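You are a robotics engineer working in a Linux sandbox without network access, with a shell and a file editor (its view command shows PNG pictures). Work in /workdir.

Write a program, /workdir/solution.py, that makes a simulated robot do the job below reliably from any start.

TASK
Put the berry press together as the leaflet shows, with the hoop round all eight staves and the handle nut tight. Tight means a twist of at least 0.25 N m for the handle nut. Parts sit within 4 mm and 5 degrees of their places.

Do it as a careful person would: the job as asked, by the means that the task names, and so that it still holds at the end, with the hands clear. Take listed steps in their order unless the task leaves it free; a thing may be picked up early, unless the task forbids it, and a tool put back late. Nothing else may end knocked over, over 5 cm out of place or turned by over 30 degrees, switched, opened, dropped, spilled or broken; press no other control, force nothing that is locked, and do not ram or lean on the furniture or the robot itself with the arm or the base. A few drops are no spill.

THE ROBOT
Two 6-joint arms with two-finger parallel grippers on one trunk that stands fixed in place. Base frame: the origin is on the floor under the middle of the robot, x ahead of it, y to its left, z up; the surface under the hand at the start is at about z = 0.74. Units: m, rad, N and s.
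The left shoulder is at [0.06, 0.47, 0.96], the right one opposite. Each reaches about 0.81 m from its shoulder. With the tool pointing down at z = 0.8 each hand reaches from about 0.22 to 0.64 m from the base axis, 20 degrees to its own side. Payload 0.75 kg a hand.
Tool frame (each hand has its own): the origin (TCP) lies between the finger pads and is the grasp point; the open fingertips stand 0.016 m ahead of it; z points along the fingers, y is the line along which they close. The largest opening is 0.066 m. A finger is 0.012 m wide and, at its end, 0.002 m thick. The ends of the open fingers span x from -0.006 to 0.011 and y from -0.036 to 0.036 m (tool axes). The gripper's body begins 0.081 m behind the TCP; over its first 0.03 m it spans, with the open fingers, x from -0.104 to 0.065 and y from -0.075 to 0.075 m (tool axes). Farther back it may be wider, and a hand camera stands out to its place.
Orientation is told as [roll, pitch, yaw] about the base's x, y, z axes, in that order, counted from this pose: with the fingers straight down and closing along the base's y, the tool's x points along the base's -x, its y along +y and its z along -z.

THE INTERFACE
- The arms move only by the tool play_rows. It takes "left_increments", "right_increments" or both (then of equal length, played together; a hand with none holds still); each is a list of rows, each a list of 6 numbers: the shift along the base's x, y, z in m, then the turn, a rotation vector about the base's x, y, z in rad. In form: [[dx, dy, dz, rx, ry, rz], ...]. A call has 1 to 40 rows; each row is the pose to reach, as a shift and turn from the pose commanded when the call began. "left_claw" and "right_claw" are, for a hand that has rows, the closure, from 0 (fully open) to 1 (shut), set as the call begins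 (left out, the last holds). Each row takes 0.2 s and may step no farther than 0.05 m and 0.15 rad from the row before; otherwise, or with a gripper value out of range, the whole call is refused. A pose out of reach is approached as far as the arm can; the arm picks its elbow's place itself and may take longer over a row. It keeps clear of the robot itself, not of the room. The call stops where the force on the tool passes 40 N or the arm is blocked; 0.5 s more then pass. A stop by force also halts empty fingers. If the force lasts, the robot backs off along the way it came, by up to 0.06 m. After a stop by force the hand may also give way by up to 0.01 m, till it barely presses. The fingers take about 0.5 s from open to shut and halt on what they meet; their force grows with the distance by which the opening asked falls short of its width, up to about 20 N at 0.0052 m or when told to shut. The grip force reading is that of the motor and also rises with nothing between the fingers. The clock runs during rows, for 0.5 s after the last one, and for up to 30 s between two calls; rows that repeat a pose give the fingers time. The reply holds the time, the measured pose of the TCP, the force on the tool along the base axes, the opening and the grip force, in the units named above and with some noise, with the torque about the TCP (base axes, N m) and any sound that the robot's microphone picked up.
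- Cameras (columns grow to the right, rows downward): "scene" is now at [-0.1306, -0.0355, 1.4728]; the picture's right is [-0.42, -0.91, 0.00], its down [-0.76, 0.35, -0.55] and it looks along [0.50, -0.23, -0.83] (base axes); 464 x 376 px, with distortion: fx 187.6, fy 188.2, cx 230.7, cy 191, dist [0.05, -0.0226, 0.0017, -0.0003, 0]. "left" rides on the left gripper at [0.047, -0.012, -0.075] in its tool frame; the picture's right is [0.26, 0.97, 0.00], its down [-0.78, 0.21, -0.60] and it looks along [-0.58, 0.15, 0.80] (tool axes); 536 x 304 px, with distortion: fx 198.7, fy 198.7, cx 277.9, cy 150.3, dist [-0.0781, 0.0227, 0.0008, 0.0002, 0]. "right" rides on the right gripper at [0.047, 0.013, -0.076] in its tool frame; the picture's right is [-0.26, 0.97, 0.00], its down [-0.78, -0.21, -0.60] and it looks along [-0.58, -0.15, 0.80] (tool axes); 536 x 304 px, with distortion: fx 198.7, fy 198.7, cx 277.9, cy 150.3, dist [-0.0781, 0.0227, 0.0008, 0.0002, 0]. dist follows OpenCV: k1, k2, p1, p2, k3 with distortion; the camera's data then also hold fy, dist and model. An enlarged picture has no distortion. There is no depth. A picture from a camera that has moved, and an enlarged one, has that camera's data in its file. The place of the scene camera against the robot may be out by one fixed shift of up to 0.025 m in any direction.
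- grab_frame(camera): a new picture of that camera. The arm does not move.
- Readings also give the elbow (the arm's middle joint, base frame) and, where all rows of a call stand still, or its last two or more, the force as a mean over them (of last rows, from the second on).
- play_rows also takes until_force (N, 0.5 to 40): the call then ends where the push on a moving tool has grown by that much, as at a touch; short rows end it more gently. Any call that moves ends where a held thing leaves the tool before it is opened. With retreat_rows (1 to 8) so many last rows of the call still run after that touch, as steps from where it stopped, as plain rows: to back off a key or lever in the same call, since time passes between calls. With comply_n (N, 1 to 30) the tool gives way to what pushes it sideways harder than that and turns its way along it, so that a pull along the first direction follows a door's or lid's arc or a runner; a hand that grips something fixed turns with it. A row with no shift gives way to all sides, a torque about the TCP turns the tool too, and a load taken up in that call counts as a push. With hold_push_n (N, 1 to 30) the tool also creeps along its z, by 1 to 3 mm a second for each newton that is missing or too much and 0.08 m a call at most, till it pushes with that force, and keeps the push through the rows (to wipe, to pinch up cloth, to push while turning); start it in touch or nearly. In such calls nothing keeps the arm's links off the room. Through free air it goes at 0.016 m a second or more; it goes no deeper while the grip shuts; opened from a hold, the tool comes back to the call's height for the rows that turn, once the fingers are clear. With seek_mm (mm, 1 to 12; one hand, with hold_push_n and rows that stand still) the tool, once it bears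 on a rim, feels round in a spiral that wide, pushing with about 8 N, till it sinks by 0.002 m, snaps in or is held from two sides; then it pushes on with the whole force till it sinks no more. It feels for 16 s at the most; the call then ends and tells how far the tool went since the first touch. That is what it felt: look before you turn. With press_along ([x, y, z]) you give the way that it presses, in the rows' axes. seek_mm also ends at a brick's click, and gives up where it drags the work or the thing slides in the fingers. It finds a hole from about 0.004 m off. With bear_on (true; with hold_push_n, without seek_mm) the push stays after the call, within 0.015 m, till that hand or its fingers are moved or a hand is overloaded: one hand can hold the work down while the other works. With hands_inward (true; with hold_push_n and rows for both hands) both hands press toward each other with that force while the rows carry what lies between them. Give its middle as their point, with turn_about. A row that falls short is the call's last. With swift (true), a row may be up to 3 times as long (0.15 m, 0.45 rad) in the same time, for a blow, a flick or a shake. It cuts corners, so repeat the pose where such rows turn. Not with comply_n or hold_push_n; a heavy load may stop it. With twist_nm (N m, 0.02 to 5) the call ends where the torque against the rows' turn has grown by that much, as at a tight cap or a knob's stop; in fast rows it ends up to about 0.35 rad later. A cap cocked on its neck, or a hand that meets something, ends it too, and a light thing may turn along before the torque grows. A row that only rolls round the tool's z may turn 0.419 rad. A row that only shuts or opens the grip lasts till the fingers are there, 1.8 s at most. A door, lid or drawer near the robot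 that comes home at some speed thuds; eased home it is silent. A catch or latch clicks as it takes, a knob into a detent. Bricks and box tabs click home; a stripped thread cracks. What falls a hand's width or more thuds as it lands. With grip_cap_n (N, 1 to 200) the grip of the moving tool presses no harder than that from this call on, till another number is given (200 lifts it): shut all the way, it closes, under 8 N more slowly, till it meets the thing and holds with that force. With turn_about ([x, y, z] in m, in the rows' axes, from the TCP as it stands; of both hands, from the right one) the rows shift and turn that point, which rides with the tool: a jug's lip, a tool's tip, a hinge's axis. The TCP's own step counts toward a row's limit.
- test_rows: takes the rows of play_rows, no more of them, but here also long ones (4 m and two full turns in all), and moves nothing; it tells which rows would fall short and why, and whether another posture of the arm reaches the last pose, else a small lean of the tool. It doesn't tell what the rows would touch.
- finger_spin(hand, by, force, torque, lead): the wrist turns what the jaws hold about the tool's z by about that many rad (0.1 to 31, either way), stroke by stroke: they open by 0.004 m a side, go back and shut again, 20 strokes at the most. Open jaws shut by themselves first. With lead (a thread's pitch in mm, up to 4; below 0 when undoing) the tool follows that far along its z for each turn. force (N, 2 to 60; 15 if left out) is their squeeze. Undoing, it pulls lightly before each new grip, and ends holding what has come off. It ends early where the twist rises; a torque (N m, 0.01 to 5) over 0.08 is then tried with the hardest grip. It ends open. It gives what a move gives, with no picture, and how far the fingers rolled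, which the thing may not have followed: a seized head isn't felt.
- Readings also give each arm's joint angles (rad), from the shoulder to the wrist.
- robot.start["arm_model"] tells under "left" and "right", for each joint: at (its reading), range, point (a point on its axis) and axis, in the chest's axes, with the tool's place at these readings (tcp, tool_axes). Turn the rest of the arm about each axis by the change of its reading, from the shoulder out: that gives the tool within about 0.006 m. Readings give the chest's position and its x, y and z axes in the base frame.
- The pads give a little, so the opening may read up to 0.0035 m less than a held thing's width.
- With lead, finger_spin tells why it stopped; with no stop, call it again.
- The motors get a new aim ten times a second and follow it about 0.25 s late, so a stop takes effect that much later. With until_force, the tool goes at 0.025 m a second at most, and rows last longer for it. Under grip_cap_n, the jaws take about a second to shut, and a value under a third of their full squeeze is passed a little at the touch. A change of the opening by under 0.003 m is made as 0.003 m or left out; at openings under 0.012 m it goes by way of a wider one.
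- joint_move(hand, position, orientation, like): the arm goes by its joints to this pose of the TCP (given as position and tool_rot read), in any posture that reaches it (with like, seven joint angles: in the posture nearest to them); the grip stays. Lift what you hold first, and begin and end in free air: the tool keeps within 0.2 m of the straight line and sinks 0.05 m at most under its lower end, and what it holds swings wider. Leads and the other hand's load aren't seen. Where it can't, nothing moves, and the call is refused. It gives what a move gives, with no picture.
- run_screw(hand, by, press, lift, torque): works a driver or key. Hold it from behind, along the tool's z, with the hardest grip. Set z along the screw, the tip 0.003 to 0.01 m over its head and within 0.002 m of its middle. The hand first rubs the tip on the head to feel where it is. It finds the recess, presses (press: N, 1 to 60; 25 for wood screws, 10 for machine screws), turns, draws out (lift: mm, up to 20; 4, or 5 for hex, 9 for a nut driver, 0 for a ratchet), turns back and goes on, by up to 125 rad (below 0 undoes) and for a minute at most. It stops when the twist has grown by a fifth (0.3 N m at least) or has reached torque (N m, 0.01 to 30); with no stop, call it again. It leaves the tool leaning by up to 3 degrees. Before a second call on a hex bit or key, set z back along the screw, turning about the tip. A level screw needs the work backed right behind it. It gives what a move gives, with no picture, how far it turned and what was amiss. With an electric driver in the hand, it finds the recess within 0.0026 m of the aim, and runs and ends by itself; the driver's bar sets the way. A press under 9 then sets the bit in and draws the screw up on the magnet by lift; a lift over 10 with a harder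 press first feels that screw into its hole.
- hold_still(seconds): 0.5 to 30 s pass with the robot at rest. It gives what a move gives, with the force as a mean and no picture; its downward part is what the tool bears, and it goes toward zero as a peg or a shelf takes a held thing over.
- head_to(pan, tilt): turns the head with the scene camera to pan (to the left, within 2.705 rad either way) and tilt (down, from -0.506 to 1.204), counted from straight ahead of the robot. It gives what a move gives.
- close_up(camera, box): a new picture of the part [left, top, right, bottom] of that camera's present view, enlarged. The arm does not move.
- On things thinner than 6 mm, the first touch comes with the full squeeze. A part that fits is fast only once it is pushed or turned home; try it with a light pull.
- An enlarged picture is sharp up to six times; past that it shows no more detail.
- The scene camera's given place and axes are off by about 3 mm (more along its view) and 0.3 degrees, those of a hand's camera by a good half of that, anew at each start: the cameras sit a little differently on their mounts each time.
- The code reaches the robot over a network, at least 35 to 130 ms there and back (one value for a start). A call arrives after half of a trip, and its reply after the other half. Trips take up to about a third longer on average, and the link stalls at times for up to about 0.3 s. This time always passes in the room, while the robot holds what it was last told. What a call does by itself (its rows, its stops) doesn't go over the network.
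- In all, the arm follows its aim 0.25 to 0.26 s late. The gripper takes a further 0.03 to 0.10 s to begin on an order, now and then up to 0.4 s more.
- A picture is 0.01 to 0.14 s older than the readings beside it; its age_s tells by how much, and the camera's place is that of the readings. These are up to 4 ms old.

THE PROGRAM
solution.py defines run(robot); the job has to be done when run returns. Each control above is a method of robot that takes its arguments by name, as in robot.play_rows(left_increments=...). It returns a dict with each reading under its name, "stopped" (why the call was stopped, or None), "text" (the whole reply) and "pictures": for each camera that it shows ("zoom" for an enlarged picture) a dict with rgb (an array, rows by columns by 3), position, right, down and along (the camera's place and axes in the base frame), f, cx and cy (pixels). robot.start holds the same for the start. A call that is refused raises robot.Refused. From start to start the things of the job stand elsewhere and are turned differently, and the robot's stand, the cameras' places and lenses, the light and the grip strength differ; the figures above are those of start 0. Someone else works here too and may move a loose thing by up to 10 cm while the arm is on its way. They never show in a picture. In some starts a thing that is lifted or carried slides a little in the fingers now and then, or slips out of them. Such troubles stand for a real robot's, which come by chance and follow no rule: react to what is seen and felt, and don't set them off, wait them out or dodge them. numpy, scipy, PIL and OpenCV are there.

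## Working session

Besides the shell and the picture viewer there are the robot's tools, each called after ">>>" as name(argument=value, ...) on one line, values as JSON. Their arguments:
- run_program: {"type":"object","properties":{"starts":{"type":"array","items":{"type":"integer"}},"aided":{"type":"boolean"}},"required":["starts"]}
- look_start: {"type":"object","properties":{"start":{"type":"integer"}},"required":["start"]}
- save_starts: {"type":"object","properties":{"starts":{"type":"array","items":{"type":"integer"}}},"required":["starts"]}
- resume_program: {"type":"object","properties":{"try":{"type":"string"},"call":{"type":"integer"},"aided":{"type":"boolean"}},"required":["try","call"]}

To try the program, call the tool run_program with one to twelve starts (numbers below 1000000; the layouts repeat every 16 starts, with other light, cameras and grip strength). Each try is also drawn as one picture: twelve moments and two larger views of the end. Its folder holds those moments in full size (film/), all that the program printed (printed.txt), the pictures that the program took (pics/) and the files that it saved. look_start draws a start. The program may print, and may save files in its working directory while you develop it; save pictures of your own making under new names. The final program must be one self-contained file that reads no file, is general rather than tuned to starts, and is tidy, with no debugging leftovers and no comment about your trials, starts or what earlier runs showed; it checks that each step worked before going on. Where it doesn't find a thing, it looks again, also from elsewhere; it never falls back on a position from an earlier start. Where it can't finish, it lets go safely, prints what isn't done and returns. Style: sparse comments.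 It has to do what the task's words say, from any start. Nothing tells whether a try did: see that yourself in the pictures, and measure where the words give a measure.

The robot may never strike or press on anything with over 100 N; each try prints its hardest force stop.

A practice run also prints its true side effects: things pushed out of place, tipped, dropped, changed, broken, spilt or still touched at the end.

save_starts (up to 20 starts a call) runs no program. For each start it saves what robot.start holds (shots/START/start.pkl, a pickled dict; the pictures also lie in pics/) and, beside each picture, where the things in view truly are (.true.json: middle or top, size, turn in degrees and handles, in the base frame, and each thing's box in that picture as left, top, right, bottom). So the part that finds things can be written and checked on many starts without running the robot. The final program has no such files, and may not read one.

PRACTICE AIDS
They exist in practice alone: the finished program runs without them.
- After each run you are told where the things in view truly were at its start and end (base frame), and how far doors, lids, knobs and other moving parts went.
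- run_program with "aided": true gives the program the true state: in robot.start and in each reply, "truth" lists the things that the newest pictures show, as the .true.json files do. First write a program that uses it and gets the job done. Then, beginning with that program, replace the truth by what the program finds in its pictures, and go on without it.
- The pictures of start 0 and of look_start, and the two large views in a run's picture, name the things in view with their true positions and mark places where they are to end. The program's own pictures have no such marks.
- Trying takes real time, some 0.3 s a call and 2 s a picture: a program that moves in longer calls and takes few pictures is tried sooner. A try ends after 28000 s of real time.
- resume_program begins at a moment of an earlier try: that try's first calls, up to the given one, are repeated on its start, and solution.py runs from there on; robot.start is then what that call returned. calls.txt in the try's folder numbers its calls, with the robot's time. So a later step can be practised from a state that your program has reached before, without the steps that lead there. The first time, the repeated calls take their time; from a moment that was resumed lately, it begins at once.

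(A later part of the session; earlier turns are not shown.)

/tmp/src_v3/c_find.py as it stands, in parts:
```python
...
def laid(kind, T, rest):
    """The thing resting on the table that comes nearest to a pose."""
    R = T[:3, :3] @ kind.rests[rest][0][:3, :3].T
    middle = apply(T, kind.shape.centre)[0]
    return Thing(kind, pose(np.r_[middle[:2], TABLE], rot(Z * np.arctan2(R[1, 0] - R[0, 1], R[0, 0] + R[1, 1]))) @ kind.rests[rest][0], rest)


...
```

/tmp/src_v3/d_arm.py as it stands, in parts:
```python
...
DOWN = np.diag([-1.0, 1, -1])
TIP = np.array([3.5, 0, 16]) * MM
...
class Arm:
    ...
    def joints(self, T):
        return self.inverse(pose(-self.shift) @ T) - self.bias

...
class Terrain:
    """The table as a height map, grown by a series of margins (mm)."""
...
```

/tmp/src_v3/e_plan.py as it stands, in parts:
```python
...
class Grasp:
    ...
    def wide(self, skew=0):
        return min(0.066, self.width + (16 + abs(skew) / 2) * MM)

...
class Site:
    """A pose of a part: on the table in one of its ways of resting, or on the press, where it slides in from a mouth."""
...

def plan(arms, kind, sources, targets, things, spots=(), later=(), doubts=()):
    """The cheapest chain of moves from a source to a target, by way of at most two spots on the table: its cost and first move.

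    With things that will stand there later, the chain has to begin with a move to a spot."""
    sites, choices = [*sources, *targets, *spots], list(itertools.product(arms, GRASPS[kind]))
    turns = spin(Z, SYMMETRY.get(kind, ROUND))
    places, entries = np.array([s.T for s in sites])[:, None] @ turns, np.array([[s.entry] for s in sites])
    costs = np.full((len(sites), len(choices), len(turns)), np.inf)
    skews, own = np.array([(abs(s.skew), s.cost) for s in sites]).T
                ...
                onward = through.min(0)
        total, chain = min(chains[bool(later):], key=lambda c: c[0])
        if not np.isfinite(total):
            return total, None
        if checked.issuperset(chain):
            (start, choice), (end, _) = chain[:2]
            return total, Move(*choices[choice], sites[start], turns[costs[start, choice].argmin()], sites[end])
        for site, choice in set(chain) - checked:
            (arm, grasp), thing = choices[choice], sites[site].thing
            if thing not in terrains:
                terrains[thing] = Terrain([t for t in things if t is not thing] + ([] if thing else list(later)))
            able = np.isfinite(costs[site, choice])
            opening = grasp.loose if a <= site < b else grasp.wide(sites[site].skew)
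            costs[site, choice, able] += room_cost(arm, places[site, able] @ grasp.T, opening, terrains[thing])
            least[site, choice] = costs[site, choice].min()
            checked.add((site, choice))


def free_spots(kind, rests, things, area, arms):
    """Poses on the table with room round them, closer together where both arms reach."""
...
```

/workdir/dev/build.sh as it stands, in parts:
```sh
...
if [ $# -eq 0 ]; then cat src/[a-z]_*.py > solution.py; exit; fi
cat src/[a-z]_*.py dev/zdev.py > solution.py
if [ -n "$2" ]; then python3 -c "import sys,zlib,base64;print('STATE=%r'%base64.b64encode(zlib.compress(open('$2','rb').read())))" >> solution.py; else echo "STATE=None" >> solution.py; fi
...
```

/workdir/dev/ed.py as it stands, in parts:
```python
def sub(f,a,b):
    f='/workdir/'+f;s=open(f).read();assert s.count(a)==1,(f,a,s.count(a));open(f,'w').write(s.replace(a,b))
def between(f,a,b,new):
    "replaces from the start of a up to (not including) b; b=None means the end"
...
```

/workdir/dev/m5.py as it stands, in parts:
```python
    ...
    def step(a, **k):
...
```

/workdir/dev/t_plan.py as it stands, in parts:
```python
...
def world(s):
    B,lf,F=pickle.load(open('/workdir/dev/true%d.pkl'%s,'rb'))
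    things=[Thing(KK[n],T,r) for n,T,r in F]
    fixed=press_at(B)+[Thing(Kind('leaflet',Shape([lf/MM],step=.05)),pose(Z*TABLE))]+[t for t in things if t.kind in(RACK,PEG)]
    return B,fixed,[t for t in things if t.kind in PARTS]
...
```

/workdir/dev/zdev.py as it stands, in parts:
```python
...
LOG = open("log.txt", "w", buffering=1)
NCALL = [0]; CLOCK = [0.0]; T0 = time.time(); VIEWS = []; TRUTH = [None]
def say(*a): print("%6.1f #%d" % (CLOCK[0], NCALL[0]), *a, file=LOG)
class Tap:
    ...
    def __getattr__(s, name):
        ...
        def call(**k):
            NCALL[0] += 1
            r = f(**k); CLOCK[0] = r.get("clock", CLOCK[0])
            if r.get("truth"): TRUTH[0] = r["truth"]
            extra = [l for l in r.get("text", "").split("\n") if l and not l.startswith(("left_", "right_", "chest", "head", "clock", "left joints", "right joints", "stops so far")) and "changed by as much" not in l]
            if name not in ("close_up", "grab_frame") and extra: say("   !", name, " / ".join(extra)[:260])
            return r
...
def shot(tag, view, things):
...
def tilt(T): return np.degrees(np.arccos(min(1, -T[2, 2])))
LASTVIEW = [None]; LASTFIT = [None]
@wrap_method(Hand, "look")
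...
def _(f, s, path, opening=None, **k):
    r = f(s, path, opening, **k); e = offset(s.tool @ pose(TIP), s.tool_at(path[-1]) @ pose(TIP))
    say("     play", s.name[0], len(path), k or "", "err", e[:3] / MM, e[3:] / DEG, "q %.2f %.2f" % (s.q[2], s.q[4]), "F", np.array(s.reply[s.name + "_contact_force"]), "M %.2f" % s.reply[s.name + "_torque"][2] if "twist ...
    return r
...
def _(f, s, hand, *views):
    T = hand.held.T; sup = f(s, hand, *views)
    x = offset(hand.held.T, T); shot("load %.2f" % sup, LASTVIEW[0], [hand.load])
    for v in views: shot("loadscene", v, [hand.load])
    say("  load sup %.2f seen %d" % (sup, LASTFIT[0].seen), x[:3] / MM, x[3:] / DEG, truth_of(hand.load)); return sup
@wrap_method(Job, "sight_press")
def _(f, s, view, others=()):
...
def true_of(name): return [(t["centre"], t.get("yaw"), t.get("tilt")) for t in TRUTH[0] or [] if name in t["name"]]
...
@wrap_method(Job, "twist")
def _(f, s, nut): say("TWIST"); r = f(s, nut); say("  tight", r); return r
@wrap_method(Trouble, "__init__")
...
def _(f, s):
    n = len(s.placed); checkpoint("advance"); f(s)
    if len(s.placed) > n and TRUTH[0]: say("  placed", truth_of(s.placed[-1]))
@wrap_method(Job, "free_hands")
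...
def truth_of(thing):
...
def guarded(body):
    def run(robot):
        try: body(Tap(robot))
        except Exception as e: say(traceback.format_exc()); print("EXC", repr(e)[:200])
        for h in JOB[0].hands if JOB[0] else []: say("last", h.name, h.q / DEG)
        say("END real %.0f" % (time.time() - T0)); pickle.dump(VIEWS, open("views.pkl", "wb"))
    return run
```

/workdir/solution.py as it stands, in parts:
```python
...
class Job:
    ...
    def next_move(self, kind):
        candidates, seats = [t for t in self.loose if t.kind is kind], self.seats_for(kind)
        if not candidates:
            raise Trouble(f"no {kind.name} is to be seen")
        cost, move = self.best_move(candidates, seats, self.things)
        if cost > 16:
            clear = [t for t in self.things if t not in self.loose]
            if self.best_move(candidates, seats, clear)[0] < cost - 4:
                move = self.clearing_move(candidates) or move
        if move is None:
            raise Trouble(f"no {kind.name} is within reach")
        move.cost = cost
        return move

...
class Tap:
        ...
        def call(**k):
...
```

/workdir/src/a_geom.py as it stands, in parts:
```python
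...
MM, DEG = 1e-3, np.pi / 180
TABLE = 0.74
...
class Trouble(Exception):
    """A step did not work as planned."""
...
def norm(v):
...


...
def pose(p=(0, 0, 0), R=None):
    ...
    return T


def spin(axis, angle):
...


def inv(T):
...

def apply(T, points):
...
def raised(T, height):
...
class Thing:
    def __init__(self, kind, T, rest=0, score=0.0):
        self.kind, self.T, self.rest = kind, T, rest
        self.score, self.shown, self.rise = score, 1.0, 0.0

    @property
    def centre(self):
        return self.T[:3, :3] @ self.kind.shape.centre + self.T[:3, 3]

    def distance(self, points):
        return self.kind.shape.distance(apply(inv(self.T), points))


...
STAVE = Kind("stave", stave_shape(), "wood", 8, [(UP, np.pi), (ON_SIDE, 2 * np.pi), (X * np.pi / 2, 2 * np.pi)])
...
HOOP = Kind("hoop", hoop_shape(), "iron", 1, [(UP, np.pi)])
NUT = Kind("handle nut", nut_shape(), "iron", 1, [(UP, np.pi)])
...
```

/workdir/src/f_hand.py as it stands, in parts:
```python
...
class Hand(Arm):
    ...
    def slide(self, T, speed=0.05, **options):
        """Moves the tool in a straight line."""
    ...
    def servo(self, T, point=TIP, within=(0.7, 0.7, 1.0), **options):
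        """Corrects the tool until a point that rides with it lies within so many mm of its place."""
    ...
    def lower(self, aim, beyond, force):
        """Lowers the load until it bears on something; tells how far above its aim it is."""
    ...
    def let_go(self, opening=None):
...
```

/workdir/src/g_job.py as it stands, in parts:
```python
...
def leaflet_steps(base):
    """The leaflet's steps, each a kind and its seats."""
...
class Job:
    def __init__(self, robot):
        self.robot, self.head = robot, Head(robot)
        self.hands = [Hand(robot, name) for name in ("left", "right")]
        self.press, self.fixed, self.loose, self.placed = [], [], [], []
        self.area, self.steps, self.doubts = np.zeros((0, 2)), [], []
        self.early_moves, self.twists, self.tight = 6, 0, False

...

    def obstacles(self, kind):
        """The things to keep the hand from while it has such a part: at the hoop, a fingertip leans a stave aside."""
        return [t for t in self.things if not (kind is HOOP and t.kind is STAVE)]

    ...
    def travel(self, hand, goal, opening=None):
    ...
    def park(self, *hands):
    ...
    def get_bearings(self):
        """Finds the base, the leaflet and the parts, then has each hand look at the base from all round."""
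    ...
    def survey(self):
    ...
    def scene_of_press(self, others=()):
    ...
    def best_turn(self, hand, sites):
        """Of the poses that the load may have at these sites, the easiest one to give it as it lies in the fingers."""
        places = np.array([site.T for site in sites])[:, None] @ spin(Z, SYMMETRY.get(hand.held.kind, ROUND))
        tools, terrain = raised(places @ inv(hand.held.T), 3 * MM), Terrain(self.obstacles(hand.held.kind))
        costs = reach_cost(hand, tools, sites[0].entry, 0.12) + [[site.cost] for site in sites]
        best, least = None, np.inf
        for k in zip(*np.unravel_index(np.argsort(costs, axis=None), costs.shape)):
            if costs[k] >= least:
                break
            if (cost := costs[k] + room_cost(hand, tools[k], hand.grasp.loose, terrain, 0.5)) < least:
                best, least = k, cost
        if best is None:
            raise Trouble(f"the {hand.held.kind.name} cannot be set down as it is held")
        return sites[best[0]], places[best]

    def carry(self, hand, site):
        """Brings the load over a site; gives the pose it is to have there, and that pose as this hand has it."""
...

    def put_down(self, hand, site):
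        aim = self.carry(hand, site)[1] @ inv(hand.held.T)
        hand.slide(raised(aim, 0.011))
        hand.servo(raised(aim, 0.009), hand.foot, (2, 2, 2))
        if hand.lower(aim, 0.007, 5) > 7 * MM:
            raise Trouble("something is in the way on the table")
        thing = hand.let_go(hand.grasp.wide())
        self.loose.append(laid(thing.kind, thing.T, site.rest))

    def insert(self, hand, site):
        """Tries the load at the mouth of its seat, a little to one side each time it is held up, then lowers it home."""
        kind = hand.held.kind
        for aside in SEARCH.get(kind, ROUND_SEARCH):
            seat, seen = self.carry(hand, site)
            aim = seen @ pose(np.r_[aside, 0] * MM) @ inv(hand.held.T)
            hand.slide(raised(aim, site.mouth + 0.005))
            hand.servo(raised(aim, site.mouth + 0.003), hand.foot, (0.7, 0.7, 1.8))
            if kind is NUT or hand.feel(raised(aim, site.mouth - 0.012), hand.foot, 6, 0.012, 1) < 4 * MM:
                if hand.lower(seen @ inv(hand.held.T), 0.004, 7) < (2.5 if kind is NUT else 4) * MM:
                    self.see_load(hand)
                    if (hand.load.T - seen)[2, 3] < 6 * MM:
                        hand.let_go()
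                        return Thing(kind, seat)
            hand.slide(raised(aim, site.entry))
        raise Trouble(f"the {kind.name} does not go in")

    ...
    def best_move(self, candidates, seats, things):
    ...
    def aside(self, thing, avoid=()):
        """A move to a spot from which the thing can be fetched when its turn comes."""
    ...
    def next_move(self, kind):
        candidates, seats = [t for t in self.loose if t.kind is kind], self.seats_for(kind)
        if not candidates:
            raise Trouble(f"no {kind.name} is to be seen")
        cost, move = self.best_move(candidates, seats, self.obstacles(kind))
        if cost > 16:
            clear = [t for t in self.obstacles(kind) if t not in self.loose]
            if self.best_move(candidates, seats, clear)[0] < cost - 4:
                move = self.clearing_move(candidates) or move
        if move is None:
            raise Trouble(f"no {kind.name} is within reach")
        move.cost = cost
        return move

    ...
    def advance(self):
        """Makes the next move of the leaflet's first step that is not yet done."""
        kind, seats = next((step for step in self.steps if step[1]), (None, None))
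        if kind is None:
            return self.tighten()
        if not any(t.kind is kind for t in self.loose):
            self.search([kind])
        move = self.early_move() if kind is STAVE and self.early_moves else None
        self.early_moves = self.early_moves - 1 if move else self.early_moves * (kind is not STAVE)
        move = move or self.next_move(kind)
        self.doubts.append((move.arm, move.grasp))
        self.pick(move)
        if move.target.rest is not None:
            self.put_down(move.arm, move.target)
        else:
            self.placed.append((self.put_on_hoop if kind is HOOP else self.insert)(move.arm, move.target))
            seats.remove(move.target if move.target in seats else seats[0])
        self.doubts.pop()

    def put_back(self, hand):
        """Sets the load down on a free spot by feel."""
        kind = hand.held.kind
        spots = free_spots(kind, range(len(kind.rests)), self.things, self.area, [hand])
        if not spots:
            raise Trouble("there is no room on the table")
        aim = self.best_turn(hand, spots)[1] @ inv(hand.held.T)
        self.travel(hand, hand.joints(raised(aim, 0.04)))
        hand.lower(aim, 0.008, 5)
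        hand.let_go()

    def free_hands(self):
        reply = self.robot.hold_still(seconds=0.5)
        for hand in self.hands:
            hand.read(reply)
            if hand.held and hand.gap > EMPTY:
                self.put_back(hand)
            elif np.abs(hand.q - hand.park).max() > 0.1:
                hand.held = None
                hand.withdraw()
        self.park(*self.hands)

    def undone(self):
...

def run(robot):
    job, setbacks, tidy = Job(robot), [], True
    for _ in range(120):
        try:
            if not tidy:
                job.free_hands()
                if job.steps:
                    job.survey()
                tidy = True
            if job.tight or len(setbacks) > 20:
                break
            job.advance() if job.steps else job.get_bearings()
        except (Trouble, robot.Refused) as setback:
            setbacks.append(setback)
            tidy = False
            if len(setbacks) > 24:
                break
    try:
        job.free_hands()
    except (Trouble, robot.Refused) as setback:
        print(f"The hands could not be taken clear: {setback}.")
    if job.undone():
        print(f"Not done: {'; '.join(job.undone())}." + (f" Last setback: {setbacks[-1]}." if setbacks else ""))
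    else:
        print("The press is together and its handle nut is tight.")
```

```bash
cd /workdir; cat > /tmp/e2.py <<'E'
import sys; sys.path.insert(0,'/workdir/dev')
from ed import sub, between
A,F,G,E,D='src/a_geom.py','src/f_hand.py','src/g_job.py','src/e_plan.py','dev/zdev.py'
between(G,'    def obstacles(self','    @property\n    def limbs','')
sub(G,"Terrain(self.obstacles(hand.held.kind))","terrain_at(sites[0], hand.held.kind, self.things)")
sub(G,"self.best_move(candidates, seats, self.obstacles(kind))","self.best_move(candidates, seats, self.things)")
sub(G,"for t in self.obstacles(kind) if","for t in self.things if")
sub(E,'def plan(arms','''def terrain_at(site, kind, things):
    """What the hand has to keep clear of at a site; at the hoop's seat a fingertip leans a stave aside."""
    return Terrain([t for t in things if t is not site.thing and not (kind is HOOP and site.rest is None and t.kind is STAVE)])


def plan(arms''')
sub(E,'''            (arm, grasp), thing = choices[choice], sites[site].thing
            if thing not in terrains:
                terrains[thing] = Terrain([t for t in things if t is not thing] + ([] if thing else list(later)))
''','''            (arm, grasp), key = choices[choice], sites[site].thing or site < b
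            if key not in terrains:
                terrains[key] = terrain_at(sites[site], kind, [*things, *later] if site >= a else things)
''')
sub(E,"opening, terrains[thing])","opening, terrains[key])")
between(G,'    def put_down(self','    def insert(self','''    def put_down(self, hand, site):
        aim = self.carry(hand, site)[1] @ inv(hand.held.T)
        hand.slide(raised(aim, 0.011))
        hand.servo(raised(aim, 0.009), hand.foot, (2, 2, 2))
        if hand.lower(aim, 0.007, 5) > 7 * MM:
            raise Trouble("something is in the way on the table")
        self.leave(hand, site)

    def leave(self, hand, site):
        thing = hand.let_go(hand.grasp.wide())
        self.loose.append(laid(thing.kind, thing.T, site.rest))

''')
between(G,'    def put_back(self','    def free_hands(self','''    def put_back(self, hand):
        """Sets the load down on a free spot by feel; just as it hangs, if it cannot be given a way to rest."""
        kind, hanging = hand.held.kind, pose(R=DOWN) @ hand.held.T
        spots = free_spots(kind, range(len(kind.rests)), self.things, self.area, [hand])
        if not spots:
            raise Trouble("there is no room on the table")
        height = TABLE + max(TIP[2], -apply(hanging, kind.shape.corners)[:, 2].min())
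        spots += [Site(pose([*spot.T[:2, 3], height]) @ spin(Z, yaw) @ hanging, 0, cost=8) for yaw, spot in enumerate(spots)]
        for spot in spots:
            spot.cost += 1.5 * spot.rest + 4 * norm(spot.T[:3, 3] - self.press[0].centre)
        spot, place = self.best_turn(hand, spots)
        self.travel(hand, hand.joints(raised(place @ inv(hand.held.T), 0.04)))
        hand.lower(place @ inv(hand.held.T), 0.012, 5)
        self.leave(hand, spot)

''')
sub(G,'''        kind, seats = next((step for step in self.steps if step[1]), (None, None))
''','''        if any(t.kind is NUT for t in self.loose):
            self.steps[-1] = leaflet_steps(self.press[0].T)[-1]
        kind, seats = next((step for step in self.steps if step[1]), (None, None))
''')
sub(G,'''        self.doubts.pop()
''','''            self.setbacks.clear()
        self.doubts.pop()
''')
sub(G,"self.area, self.steps, self.doubts = np.zeros((0, 2)), [], []","self.area, self.steps, self.doubts, self.setbacks = np.zeros((0, 2)), [], [], []")
between(G,'def run(robot)',None,'''def run(robot):
    job, tidy = Job(robot), True
    for _ in range(90):
        if job.tight or job.twists > 15 or len(job.setbacks) > 9:
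            break
        try:
            if not tidy:
                job.free_hands()
                if job.steps:
                    job.survey()
                tidy = True
            job.advance() if job.steps else job.get_bearings()
        except (Trouble, robot.Refused) as setback:
            job.setbacks.append(setback)
            tidy = False
    try:
        job.free_hands()
    except (Trouble, robot.Refused) as setback:
        print(f"The hands could not be taken clear: {setback}.")
    if job.undone():
        print(f"Not done: {'; '.join(job.undone())}." + "".join(f" Last setback: {s}." for s in job.setbacks[-1:]))
    else:
        print("The press is together and its handle nut is tight.")
''')
sub(D,'''            NCALL[0] += 1
''','''            NCALL[0] += 1
            if time.time() - T0 > CAP[0]: raise TimeoutError("dev cap")
''')
sub(D,'NCALL = [0];','CAP = [3300]; NCALL = [0];')
sub(D,'''    for v in views: shot("loadscene", v, [hand.load])
''','''    for v in views: shot("loadscene", v, [hand.load])
    LOADS.append(dict(call=NCALL[0], hand=VIEWS[-1], before=T, after=hand.held.T, sup=sup, truth=TRUTH[0], shift=SHIFT[0], scene=[dict(T=v.T, f=v.f, centre=v.centre, tint=s.head.tint, blockers=[(t.kind.name, t.T) for t in v.blockers]) for v in views]))
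''')
sub(D,'VIEWS = [];','VIEWS = []; LOADS = [];')
sub(D,'pickle.dump(VIEWS, open("views.pkl", "wb"))','pickle.dump(VIEWS, open("views.pkl", "wb")); pickle.dump(LOADS, open("loads.pkl", "wb"))')
sub(D,'''if "twist_nm" in k else ""''','''if TWISTING[0] else ""''')
sub(D,'''def _(f, s, nut): say("TWIST"); r = f(s, nut); say("  tight", r); return r''','''def _(f, s, nut): say("TWIST"); TWISTING[0] = True; r = f(s, nut); say("  tight", r); return r''')
sub(D,'LASTVIEW = [None];','TWISTING = [False]; LASTVIEW = [None];')
sub(D,'''len(path), k or "", "err"''','''len(path), " ".join(n[0] + ("" if v is True else str(v)) for n, v in k.items()), "err"''')
sub(D,'''    if len(s.placed) > n and TRUTH[0]: say("  placed", truth_of(s.placed[-1]))''','''    if len(s.placed) > n and TRUTH[0]: say("  placed", s.placed[-1].kind.name, truth_of(s.placed[-1]))
    if len(s.placed) > n and s.placed[-1].kind is HOOP:
        s.park(*s.hands); v = s.scene_of_press(); say("HOOP", truth_of(s.placed[-1]), true_of("hoop"), [t[2] for t in true_of("stave")])''')
E
python3 /tmp/e2.py; dev/build.sh m1.py && cd dev && export OMP_NUM_THREADS=1 OPENBLAS_NUM_THREADS=1 && time LIM=16 python3 t_plan.py
```

```text
start 0 B [ 0.49 -0.3 ]
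  early spacer r w54 tilt 0 skew 0 from [ 0.55 -0.18] rest 0 to [0.32 0.  ] 0
  moves 21 time 12
start 1 B [ 0.44 -0.15]
  moves 16 time 7
start 2 B [ 0.44 -0.15]
  early spacer r w54 tilt 12 skew 0 from [ 0.55 -0.07] rest 0 to [ 0.26 -0.08] 0
  moves 19 time 11
start 3 B [ 0.44 -0.35]
  moves 18 time 8
start 4 B [ 0.49 -0.  ]
  stave 16.3 l w6 tilt 76 skew -13 from [0.76 0.17] rest 0 to [0.32 0.08] 0
  moves 20 time 10
start 5 B [ 0.44 -0.25]
  moves 18 time 8
start 6 B [ 0.44 -0.15]
  moves 19 time 10
start 7 B [ 0.44 -0.2 ]
  moves 18 time 8
start 8 B [ 0.44 -0.15]
  stave 16.4 l w6 tilt 76 skew -26 from [0.7  0.05] rest 0 to [0.34 0.  ] 0
  moves 19 time 10
start 9 B [ 0.49 -0.2 ]
  early stave r w6 tilt 24 skew -13 from [ 0.6  -0.13] rest 0 to [ 0.32 -0.04] 0
  early spacer r w54 tilt 24 skew 0 from [ 0.66 -0.19] rest 0 to [ 0.42 -0.36] 0
  moves 20 time 14
start 10 B [ 0.44 -0.2 ]
  moves 20 time 12
start 11 B [ 0.49 -0.05]
  moves 18 time 9
start 12 B [ 0.49 -0.15]
  moves 17 time 7
start 13 B [ 0.49 -0.3 ]
  moves 18 time 10
start 14 B [ 0.44 -0.15]
  moves 18 time 9
start 15 B [ 0.49 -0.3 ]
  early spacer r w54 tilt 12 skew 0 from [ 0.6  -0.19] rest 0 to [ 0.46 -0.58] 0
  stave 18.4 l w6 tilt 68 skew 40 from [0.72 0.07] rest 0 to [0.3 0. ] 0
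  moves 20 time 11
real	1m23.202s
user	2m22.868s
sys	0m13.480s
```

```bash
cd /workdir; python3 -m pyflakes solution.py 2>&1 | head
sed 's/^LIM=/GRASPS[HOOP]=[g for g in GRASPS[HOOP] if g.width>.01]\nLIM=/' dev/t_plan.py > dev/t_plan2.py; cd dev; (OMP_NUM_THREADS=1 OPENBLAS_NUM_THREADS=1 LIM=17 nohup python3 t_plan2.py $(seq 0 47) > /tmp/plan2.txt 2>&1 &)
```

```text
python3.13: No module named pyflakes
```

>>> run_program(starts=[16,17,18,19,20,21,22,23,24,25,26,27], aided=true)

```text
start 16: the simulator could not run this start; take another

start 17: the simulator could not run this start; take another

start 18: the simulator could not run this start; take another

start 19: the program ran to its end; ended at 1250 s after 754 calls; force stops 1, the hardest at 40 N; side effects: none; picture: runs/023_start19/film.png
truly, at the start (base frame, m): screw sleeve middle [0.424, -0.201, 0.775], turned 167.0 degrees; oak pressing disc middle [0.322, -0.537, 0.754], turned 133.0 degrees; spacer block middle [0.382, -0.046, 0.749], turned -96.0 degrees; spacer block middle [0.334, 0.095, 0.749], turned 5.0 degrees; thrust head middle [0.278, -0.855, 0.748], turned -178.0 degrees; brass ring middle [0.329, -0.707, 0.744], turned -98.0 degrees; basket stave middle [0.607, 0.035, 0.79], turned -37.0 degrees; basket stave middle [0.274, -0.201, 0.79], turned -27.0 degrees; basket stave middle [0.319, -0.415, 0.79], turned 138.0 degrees; basket stave middle [0.667, -0.124, 0.79], turned 76.0 degrees; basket stave middle [0.543, -0.191, 0.79], turned 135.0 degrees; basket stave middle [0.546, 0.113, 0.79], turned -14.0 degrees; basket stave middle [0.562, -0.299, 0.79], turned 50.0 degrees; basket stave middle [0.479, -0.227, 0.79], turned -53.0 degrees; iron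 hoop middle [0.501, -0.565, 0.748], turned 89.0 degrees; handle nut middle [0.271, -0.307, 0.752], turned -108.0 degrees
truly, at the end (base frame, m): screw sleeve middle [0.446, -0.35, 0.811], turned -37.0 degrees; oak pressing disc middle [0.446, -0.35, 0.86], turned 117.0 degrees; spacer block middle [0.445, -0.351, 0.883], turned -139.0 degrees; spacer block middle [0.445, -0.351, 0.901], turned -49.0 degrees; thrust head middle [0.445, -0.351, 0.918], turned -173.0 degrees; brass ring middle [0.445, -0.35, 0.93], turned 11.0 degrees; basket stave middle [0.445, -0.408, 0.826], turned -90.0 degrees; basket stave middle [0.503, -0.35, 0.826], turned 180.0 degrees; basket stave middle [0.387, -0.35, 0.826], turned -180.0 degrees; basket stave middle [0.404, -0.391, 0.826], turned -135.0 degrees; basket stave middle [0.486, -0.309, 0.826], turned 45.0 degrees; basket stave middle [0.404, -0.309, 0.826], turned -45.0 degrees; basket stave middle [0.486, -0.391, 0.826], turned 135.0 degrees; basket stave middle [0.445, -0.293, 0.826], turned 90.0 degrees; iron hoop middle [0.445, -0.351, 0.864], turned -90.0 degrees; handle nut middle [0.445, -0.35, 0.946], turned -7.0 degrees
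The press is together and its handle nut is tight.

start 20: the program did not end by itself; ended at 24 s after 22 calls; force stops 0; side effects: none; picture: runs/023_start20/film.png
truly, at the start (base frame, m): screw sleeve middle [0.308, -0.033, 0.775], turned -161.0 degrees; oak pressing disc middle [0.613, -0.11, 0.754], turned -125.0 degrees; spacer block middle [0.419, 0.303, 0.749], turned 57.0 degrees; spacer block middle [0.424, 0.178, 0.749], turned 53.0 degrees; thrust head middle [0.329, -0.327, 0.748], turned -45.0 degrees; brass ring middle [0.483, -0.398, 0.744], turned -78.0 degrees; basket stave middle [0.73, 0.265, 0.79], turned 5.0 degrees; basket stave middle [0.76, 0.168, 0.79], turned -85.0 degrees; basket stave middle [0.357, 0.153, 0.79], turned 153.0 degrees; basket stave middle [0.663, 0.228, 0.79], turned -146.0 degrees; basket stave middle [0.406, 0.426, 0.79], turned 102.0 degrees; basket stave middle [0.67, 0.043, 0.79], turned 125.0 degrees; basket stave middle [0.347, 0.279, 0.79], turned -88.0 degrees; basket stave middle [0.597, 0.485, 0.746], turned -140.0 degrees; iron hoop middle [0.608, -0.339, 0.748], turned 89.0 degrees; handle nut middle [0.485, -0.171, 0.752], turned 125.0 degrees
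truly, at the end (base frame, m): screw sleeve middle [0.308, -0.033, 0.775], turned -161.0 degrees; oak pressing disc middle [0.613, -0.11, 0.754], turned -125.0 degrees; spacer block middle [0.419, 0.303, 0.749], turned 57.0 degrees; spacer block middle [0.424, 0.178, 0.749], turned 53.0 degrees; thrust head middle [0.329, -0.327, 0.748], turned -45.0 degrees; brass ring middle [0.483, -0.398, 0.744], turned -78.0 degrees; basket stave middle [0.73, 0.265, 0.79], turned 5.0 degrees; basket stave middle [0.76, 0.168, 0.79], turned -85.0 degrees; basket stave middle [0.357, 0.153, 0.79], turned 153.0 degrees; basket stave middle [0.663, 0.228, 0.79], turned -146.0 degrees; basket stave middle [0.406, 0.426, 0.79], turned 102.0 degrees; basket stave middle [0.67, 0.043, 0.79], turned 125.0 degrees; basket stave middle [0.347, 0.279, 0.79], turned -88.0 degrees; basket stave middle [0.597, 0.485, 0.746], turned -140.0 degrees; iron hoop middle [0.608, -0.339, 0.748], turned 89.0 degrees; handle nut middle [0.485, -0.171, 0.752], turned 125.0 degrees

start 21: the program ran to its end; ended at 243 s after 107 calls; force stops 0; side effects: none; picture: runs/023_start21/film.png
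truly, at the start (base frame, m): screw sleeve middle [0.363, 0.148, 0.775], turned 88.0 degrees; oak pressing disc middle [0.332, -0.416, 0.754], turned 88.0 degrees; spacer block middle [0.29, -0.038, 0.749], turned 175.0 degrees; spacer block middle [0.322, 0.24, 0.749], turned -127.0 degrees; thrust head middle [0.448, -0.663, 0.748], turned 172.0 degrees; brass ring middle [0.374, -0.59, 0.744], turned -76.0 degrees; basket stave middle [0.342, 0.052, 0.79], turned -178.0 degrees; basket stave middle [0.449, 0.231, 0.79], turned 46.0 degrees; basket stave middle [0.605, 0.205, 0.79], turned -102.0 degrees; basket stave middle [0.424, -0.107, 0.79], turned 162.0 degrees; basket stave middle [0.37, -0.035, 0.79], turned -113.0 degrees; basket stave middle [0.565, 0.01, 0.79], turned -129.0 degrees; basket stave middle [0.564, -0.165, 0.79], turned -72.0 degrees; basket stave middle [0.555, -0.211, 0.79], turned 93.0 degrees; iron hoop middle [0.535, -0.415, 0.748], turned 80.0 degrees; handle nut middle [0.287, -0.165, 0.752], turned 66.0 degrees
truly, at the end (base frame, m): screw sleeve middle [0.446, -0.25, 0.811], turned 159.0 degrees; oak pressing disc middle [0.332, -0.416, 0.754], turned 88.0 degrees; spacer block middle [0.29, -0.038, 0.749], turned 175.0 degrees; spacer block middle [0.322, 0.24, 0.749], turned -127.0 degrees; thrust head middle [0.448, -0.663, 0.748], turned 172.0 degrees; brass ring middle [0.374, -0.59, 0.744], turned -76.0 degrees; basket stave middle [0.342, 0.052, 0.79], turned -178.0 degrees; basket stave middle [0.449, 0.231, 0.79], turned 46.0 degrees; basket stave middle [0.605, 0.205, 0.79], turned -102.0 degrees; basket stave middle [0.424, -0.107, 0.79], turned 162.0 degrees; basket stave middle [0.37, -0.035, 0.79], turned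 -113.0 degrees; basket stave middle [0.565, 0.01, 0.79], turned -129.0 degrees; basket stave middle [0.564, -0.165, 0.79], turned -72.0 degrees; basket stave middle [0.555, -0.211, 0.79], turned 93.0 degrees; iron hoop middle [0.535, -0.415, 0.748], turned 80.0 degrees; handle nut middle [0.287, -0.165, 0.752], turned 66.0 degrees
EXC ValueError('max() iterable argument is empty')

start 22: the program ran to its end; ended at 1570 s after 1085 calls; force stops 0; side effects: berry plate is still touched; picture: runs/023_start22/film.png
truly, at the start (base frame, m): screw sleeve middle [0.572, 0.167, 0.775], turned -116.0 degrees; oak pressing disc middle [0.346, -0.33, 0.754], turned -61.0 degrees; spacer block middle [0.612, 0.082, 0.749], turned 123.0 degrees; spacer block middle [0.322, 0.302, 0.749], turned -21.0 degrees; thrust head middle [0.3, -0.523, 0.748], turned -153.0 degrees; brass ring middle [0.44, -0.601, 0.744], turned -121.0 degrees; basket stave middle [0.277, 0.075, 0.79], turned 17.0 degrees; basket stave middle [0.26, -0.15, 0.746], turned 8.0 degrees; basket stave middle [0.283, -0.086, 0.79], turned -41.0 degrees; basket stave middle [0.35, 0.217, 0.79], turned -90.0 degrees; basket stave middle [0.298, 0.16, 0.79], turned -53.0 degrees; basket stave middle [0.608, -0.117, 0.79], turned -140.0 degrees; basket stave middle [0.415, 0.316, 0.79], turned -82.0 degrees; basket stave middle [0.493, 0.34, 0.79], turned -101.0 degrees; iron hoop middle [0.53, -0.399, 0.748], turned -6.0 degrees; handle nut middle [0.388, 0.003, 0.752], turned -93.0 degrees
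truly, at the end (base frame, m): screw sleeve middle [0.444, -0.149, 0.811], turned -90.0 degrees; oak pressing disc middle [0.446, -0.149, 0.96], turned 135.0 degrees; spacer block middle [0.612, 0.082, 0.749], turned 123.0 degrees; spacer block middle [0.322, 0.302, 0.749], turned -21.0 degrees; thrust head middle [0.3, -0.523, 0.748], turned -153.0 degrees; brass ring middle [0.44, -0.601, 0.744], turned -121.0 degrees; basket stave middle [0.483, -0.111, 0.827], turned -135.0 degrees; basket stave middle [0.391, -0.15, 0.827], turned 0.0 degrees; basket stave middle [0.499, -0.15, 0.826], turned 0.0 degrees; basket stave middle [0.445, -0.205, 0.826], turned -90.0 degrees; basket stave middle [0.445, -0.096, 0.828], turned -90.0 degrees; basket stave middle [0.406, -0.188, 0.827], turned -135.0 degrees; basket stave middle [0.484, -0.188, 0.826], turned -45.0 degrees; basket stave middle [0.407, -0.112, 0.827], turned 135.0 degrees; iron hoop middle [0.445, -0.15, 0.812], turned 90.0 degrees; handle nut middle [0.388, 0.003, 0.752], turned -93.0 degrees
EXC TimeoutError('dev cap')

start 23: the program ran to its end; ended at 1292 s after 819 calls; force stops 0; side effects: none; picture: runs/023_start23/film.png
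truly, at the start (base frame, m): screw sleeve middle [0.295, 0.046, 0.775], turned -158.0 degrees; oak pressing disc middle [0.373, -0.412, 0.754], turned 80.0 degrees; spacer block middle [0.299, -0.108, 0.749], turned 102.0 degrees; spacer block middle [0.284, 0.226, 0.749], turned 148.0 degrees; thrust head middle [0.354, -0.534, 0.748], turned -87.0 degrees; brass ring middle [0.308, -0.598, 0.744], turned -97.0 degrees; basket stave middle [0.615, -0.086, 0.79], turned -80.0 degrees; basket stave middle [0.329, -0.046, 0.79], turned -68.0 degrees; basket stave middle [0.417, -0.072, 0.79], turned 86.0 degrees; basket stave middle [0.6, 0.195, 0.79], turned -25.0 degrees; basket stave middle [0.298, 0.116, 0.79], turned 134.0 degrees; basket stave middle [0.6, -0.185, 0.79], turned -131.0 degrees; basket stave middle [0.615, -0.271, 0.79], turned 38.0 degrees; basket stave middle [0.482, -0.341, 0.79], turned 173.0 degrees; iron hoop middle [0.532, -0.487, 0.748], turned -97.0 degrees; handle nut middle [0.328, -0.262, 0.752], turned 93.0 degrees
truly, at the end (base frame, m): screw sleeve middle [0.446, -0.2, 0.811], turned -87.0 degrees; oak pressing disc middle [0.445, -0.2, 0.86], turned -12.0 degrees; spacer block middle [0.445, -0.2, 0.883], turned 61.0 degrees; spacer block middle [0.445, -0.2, 0.901], turned -152.0 degrees; thrust head middle [0.445, -0.201, 0.918], turned 113.0 degrees; brass ring middle [0.445, -0.201, 0.93], turned 121.0 degrees; basket stave middle [0.445, -0.258, 0.826], turned -90.0 degrees; basket stave middle [0.445, -0.143, 0.826], turned 90.0 degrees; basket stave middle [0.486, -0.159, 0.826], turned -135.0 degrees; basket stave middle [0.404, -0.159, 0.826], turned 135.0 degrees; basket stave middle [0.503, -0.2, 0.826], turned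 -180.0 degrees; basket stave middle [0.387, -0.2, 0.826], turned -179.0 degrees; basket stave middle [0.404, -0.241, 0.826], turned -135.0 degrees; basket stave middle [0.487, -0.241, 0.826], turned 135.0 degrees; iron hoop middle [0.446, -0.2, 0.864], turned -90.0 degrees; handle nut middle [0.445, -0.2, 0.946], turned -37.0 degrees
The press is together and its handle nut is tight.

start 24: the simulator could not run this start; take another

start 25: the program ran to its end; ended at 1540 s after 1049 calls; force stops 1, the hardest at 40 N; side effects: none; picture: runs/023_start25/film.png
truly, at the start (base frame, m): screw sleeve middle [0.41, 0.025, 0.775], turned 24.0 degrees; oak pressing disc middle [0.558, -0.625, 0.754], turned -10.0 degrees; spacer block middle [0.66, -0.189, 0.749], turned -165.0 degrees; spacer block middle [0.32, 0.044, 0.749], turned -156.0 degrees; thrust head middle [0.344, -0.464, 0.748], turned 18.0 degrees; brass ring middle [0.361, -0.617, 0.744], turned -62.0 degrees; basket stave middle [0.599, -0.131, 0.79], turned 169.0 degrees; basket stave middle [0.305, -0.186, 0.79], turned 152.0 degrees; basket stave middle [0.702, 0.22, 0.79], turned -3.0 degrees; basket stave middle [0.385, -0.089, 0.79], turned -128.0 degrees; basket stave middle [0.654, -0.051, 0.79], turned 172.0 degrees; basket stave middle [0.65, 0.056, 0.79], turned -78.0 degrees; basket stave middle [0.33, -0.255, 0.79], turned 87.0 degrees; basket stave middle [0.434, 0.1, 0.79], turned 165.0 degrees; iron hoop middle [0.539, -0.411, 0.748], turned 23.0 degrees; handle nut middle [0.471, -0.059, 0.752], turned -14.0 degrees
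truly, at the end (base frame, m): screw sleeve middle [0.495, -0.199, 0.811], turned 12.0 degrees; oak pressing disc middle [0.496, -0.2, 0.86], turned -48.0 degrees; spacer block middle [0.496, -0.199, 0.901], turned -115.0 degrees; spacer block middle [0.496, -0.2, 0.883], turned 166.0 degrees; thrust head middle [0.496, -0.2, 0.918], turned -165.0 degrees; brass ring middle [0.496, -0.2, 0.93], turned -79.0 degrees; basket stave middle [0.553, -0.2, 0.826], turned 180.0 degrees; basket stave middle [0.537, -0.241, 0.826], turned -45.0 degrees; basket stave middle [0.495, -0.258, 0.826], turned 90.0 degrees; basket stave middle [0.495, -0.142, 0.826], turned -90.0 degrees; basket stave middle [0.454, -0.159, 0.826], turned 135.0 degrees; basket stave middle [0.455, -0.241, 0.826], turned -135.0 degrees; basket stave middle [0.536, -0.159, 0.826], turned -135.0 degrees; basket stave middle [0.437, -0.2, 0.826], turned 180.0 degrees; iron hoop middle [0.496, -0.201, 0.864], turned 90.0 degrees; handle nut middle [0.495, -0.2, 0.946], turned -48.0 degrees
The press is together and its handle nut is tight.

start 26: the program ran to its end; ended at 1385 s after 906 calls; force stops 0; side effects: none; picture: runs/023_start26/film.png
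truly, at the start (base frame, m): screw sleeve middle [0.288, 0.075, 0.775], turned 45.0 degrees; oak pressing disc middle [0.301, -0.381, 0.754], turned -93.0 degrees; spacer block middle [0.623, 0.079, 0.749], turned 100.0 degrees; spacer block middle [0.293, 0.182, 0.749], turned -69.0 degrees; thrust head middle [0.329, -0.739, 0.748], turned -21.0 degrees; brass ring middle [0.455, -0.56, 0.744], turned -119.0 degrees; basket stave middle [0.3, 0.013, 0.79], turned -119.0 degrees; basket stave middle [0.386, 0.188, 0.79], turned 171.0 degrees; basket stave middle [0.613, 0.149, 0.758], turned 64.0 degrees; basket stave middle [0.553, -0.117, 0.79], turned -10.0 degrees; basket stave middle [0.349, 0.27, 0.79], turned 9.0 degrees; basket stave middle [0.424, 0.276, 0.79], turned -169.0 degrees; basket stave middle [0.303, -0.2, 0.79], turned -109.0 degrees; basket stave middle [0.577, -0.06, 0.79], turned 87.0 degrees; iron hoop middle [0.556, -0.407, 0.748], turned -90.0 degrees; handle nut middle [0.398, -0.036, 0.752], turned -24.0 degrees
truly, at the end (base frame, m): screw sleeve middle [0.446, -0.2, 0.811], turned 21.0 degrees; oak pressing disc middle [0.446, -0.2, 0.86], turned 54.0 degrees; spacer block middle [0.445, -0.2, 0.901], turned -137.0 degrees; spacer block middle [0.446, -0.2, 0.883], turned -84.0 degrees; thrust head middle [0.444, -0.201, 0.918], turned -27.0 degrees; brass ring middle [0.444, -0.201, 0.93], turned -46.0 degrees; basket stave middle [0.445, -0.142, 0.826], turned 90.0 degrees; basket stave middle [0.404, -0.241, 0.826], turned 45.0 degrees; basket stave middle [0.445, -0.258, 0.826], turned -90.0 degrees; basket stave middle [0.503, -0.2, 0.826], turned 0.0 degrees; basket stave middle [0.404, -0.159, 0.826], turned -45.0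 degrees; basket stave middle [0.387, -0.2, 0.826], turned -180.0 degrees; basket stave middle [0.486, -0.241, 0.826], turned -44.0 degrees; basket stave middle [0.486, -0.159, 0.826], turned 45.0 degrees; iron hoop middle [0.445, -0.201, 0.864], turned -90.0 degrees; handle nut middle [0.445, -0.2, 0.946], turned -58.0 degrees
The press is together and its handle nut is tight.

start 27: the program ran to its end; ended at 1339 s after 985 calls; force stops 0; side effects: none; picture: runs/023_start27/film.png
truly, at the start (base frame, m): screw sleeve middle [0.328, 0.208, 0.775], turned -26.0 degrees; oak pressing disc middle [0.381, -0.208, 0.754], turned -106.0 degrees; spacer block middle [0.36, 0.061, 0.749], turned 66.0 degrees; spacer block middle [0.684, 0.308, 0.749], turned -169.0 degrees; thrust head middle [0.357, -0.342, 0.748], turned 57.0 degrees; brass ring middle [0.52, -0.507, 0.744], turned -97.0 degrees; basket stave middle [0.397, 0.196, 0.79], turned 27.0 degrees; basket stave middle [0.425, 0.261, 0.79], turned 155.0 degrees; basket stave middle [0.521, 0.458, 0.746], turned -163.0 degrees; basket stave middle [0.318, -0.074, 0.79], turned -173.0 degrees; basket stave middle [0.497, 0.09, 0.79], turned -106.0 degrees; basket stave middle [0.454, 0.423, 0.746], turned -126.0 degrees; basket stave middle [0.339, -0.004, 0.79], turned -114.0 degrees; basket stave middle [0.429, 0.415, 0.79], turned -162.0 degrees; iron hoop middle [0.569, -0.355, 0.748], turned -162.0 degrees; handle nut middle [0.602, -0.133, 0.752], turned 29.0 degrees
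truly, at the end (base frame, m): screw sleeve middle [0.494, -0.05, 0.811], turned -86.0 degrees; oak pressing disc middle [0.495, -0.051, 0.86], turned -167.0 degrees; spacer block middle [0.494, -0.051, 0.883], turned 62.0 degrees; spacer block middle [0.495, -0.049, 0.901], turned -154.0 degrees; thrust head middle [0.496, -0.05, 0.918], turned -28.0 degrees; brass ring middle [0.494, -0.051, 0.93], turned -107.0 degrees; basket stave middle [0.437, -0.05, 0.826], turned 1.0 degrees; basket stave middle [0.495, 0.008, 0.826], turned 90.0 degrees; basket stave middle [0.454, -0.009, 0.826], turned -45.0 degrees; basket stave middle [0.454, -0.091, 0.826], turned -135.0 degrees; basket stave middle [0.495, -0.108, 0.826], turned -90.0 degrees; basket stave middle [0.536, -0.091, 0.826], turned -44.0 degrees; basket stave middle [0.536, -0.009, 0.826], turned 45.0 degrees; iron hoop middle [0.495, -0.05, 0.864], turned -90.0 degrees; handle nut middle [0.602, -0.133, 0.752], turned 29.0 degrees
Not done: 1 x handle nut not fitted; the handle nut is not tight. Last setback: no handle nut is within reach.
```

```bash
cd /workdir; ls runs | grep 023; ls runs/023_start20 runs/023_start16 2>&1 | head -30; cat runs/023_start20/printed.txt | tail -5; tail -3 runs/023_start20/log.txt | cut -c1-200; tail -12 runs/023_start21/log.txt | cut -c1-200; for s in 19 22 23 25 26 27; do echo "== $s $(tail -1 runs/023_start$s/log.txt)"; grep -E "TROUBLE|HOOP" runs/023_start$s/log.txt | sed -E 's/^ *[0-9.]+ //' | cut -c1-170 | head -12; done; grep -cE "moves" /tmp/plan2.txt; grep -B1 -E "FAIL|LOOP|hoop" /tmp/plan2.txt | cut -c1-150 | head -40; free -m; dmesg 2>/dev/null | tail -3
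```

```text
023_start16
023_start17
023_start18
023_start19
023_start20
023_start21
023_start22
023_start23
023_start24
023_start25
023_start26
023_start27
runs/023_start16:
log.txt
pics
printed.txt
solution.py
v0019_overview.jpg

runs/023_start20:
calls.txt
film
film.png
log.txt
pics
printed.txt
solution.py
v0021_overview.jpg
   6.9 #21   found peg [ 438.3 -417.9  746.2] rest 0 score 0.96
   6.9 #21   found hoop [ 620.4 -350.   748. ] rest 0 score 0.88
   6.9 #21   found handle nut [ 496.3 -182.9  752. ] rest 0 score 0.94
    move = self.early_move() if kind is STAVE and self.early_moves else None
           ~~~~~~~~~~~~~~~^^
  File "solution.py", line 1606, in early_move
    later = self.difficulty(thing.kind, sites, fixed + self.built_before(thing.kind))
                                                       ~~~~~~~~~~~~~~~~~^^^^^^^^^^^^
  File "solution.py", line 1559, in built_before
    last = max(k for k, step in enumerate(self.steps) if step[0] is kind and step[1])
ValueError: max() iterable argument is empty

 243.1 #107 last left [  8.5 -21.1  93.3  -1.4 108.5   8.4]
 243.1 #107 last right [  -1.    24.1  110.3   63.8   67.1 -126.6]
 243.1 #107 END real 868
== 19 1249.2 #754 END real 2489
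#399 TROUBLE the fingers met something on their way
#493 HOOP truth [-0.4  0.9 -0.5] [([0.445, -0.351, 0.864], -90.0, 0)] [0, 0, 0, 0, 0, 0, 0, 1]
#528 TROUBLE the spacer is not where it was
#702 TROUBLE the right arm was stopped on its way: stopped in row 18 (right hand): the force on the tool passed its limit at 40 N (the readings are from after the stop); 
== 22 1570.5 #1086 END real 3301
#385 TROUBLE the fingers met something on their way
#571 TROUBLE the fingers met something on their way
#673 HOOP truth [ 0.5  0.3 48.5] [([0.445, -0.15, 0.815], 90.0, 3)] [5, 5, 5, 5, 5, 5, 5, 5]
#832 TROUBLE the pressing disc does not go in
#1030 TROUBLE the pressing disc does not go in
    self.placed.append((self.put_on_hoop if kind is HOOP else self.insert)(move.arm, move.target))
== 23 1291.3 #819 END real 2620
#186 TROUBLE the fingers met something on their way
#491 HOOP truth [-2.  -0.4 -0.5] [([0.446, -0.2, 0.864], -90.0, 0)] [0, 1, 0, 0, 0, 0, 0, 0]
#682 TROUBLE the brass ring has been moved
== 25 1539.4 #1049 END real 2928
#439 TROUBLE the fingers missed their grip
#544 TROUBLE the fingers missed their grip
#566 TROUBLE there is no room for the fingers at the stave
#684 HOOP truth [-1.7  1.3 -0.5] [([0.496, -0.201, 0.864], 90.0, 0)] [0, 0, 0, 0, 1, 0, 0, 0]
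#728 TROUBLE the fingers met something on their way
#856 TROUBLE the fingers missed their grip
#918 TROUBLE the fingers met something on their way
#983 TROUBLE the right arm was stopped on its way: stopped in row 25 (right hand): the force on the tool passed its limit at 40 N (the readings are from after the stop); 
== 26 1384.5 #906 END real 2799
#518 TROUBLE the fingers met something on their way
#626 HOOP truth [-1.4  0.4 -0.5] [([0.445, -0.201, 0.864], -90.0, 0)] [1, 0, 0, 0, 1, 0, 0, 0]
== 27 1338.3 #985 END real 2847
#556 TROUBLE the hoop is not where it was
#613 HOOP truth [-0.6 -0.1 -0.5] [([0.495, -0.05, 0.864], -90.0, 0)] [0, 0, 0, 0, 0, 1, 0, 0]
#659 TROUBLE the fingers met something on their way
#836 TROUBLE no handle nut is within reach
#855 TROUBLE no handle nut is within reach
#871 TROUBLE no handle nut is within reach
#887 TROUBLE no handle nut is within reach
#903 TROUBLE no handle nut is within reach
#919 TROUBLE no handle nut is within reach
#935 TROUBLE no handle nut is within reach
#951 TROUBLE no handle nut is within reach
#967 TROUBLE no handle nut is within reach
48
  early spacer r w54 tilt 12 skew 0 from [ 0.6  -0.19] rest 0 to [ 0.46 -0.58] 0
  FAIL no stave is within reach [(array([0.72, 0.07]), 0)]
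               total        used        free      shared  buff/cache   available
Mem:            3984         348        3525          13         343        3636
Swap:              0           0           0
```

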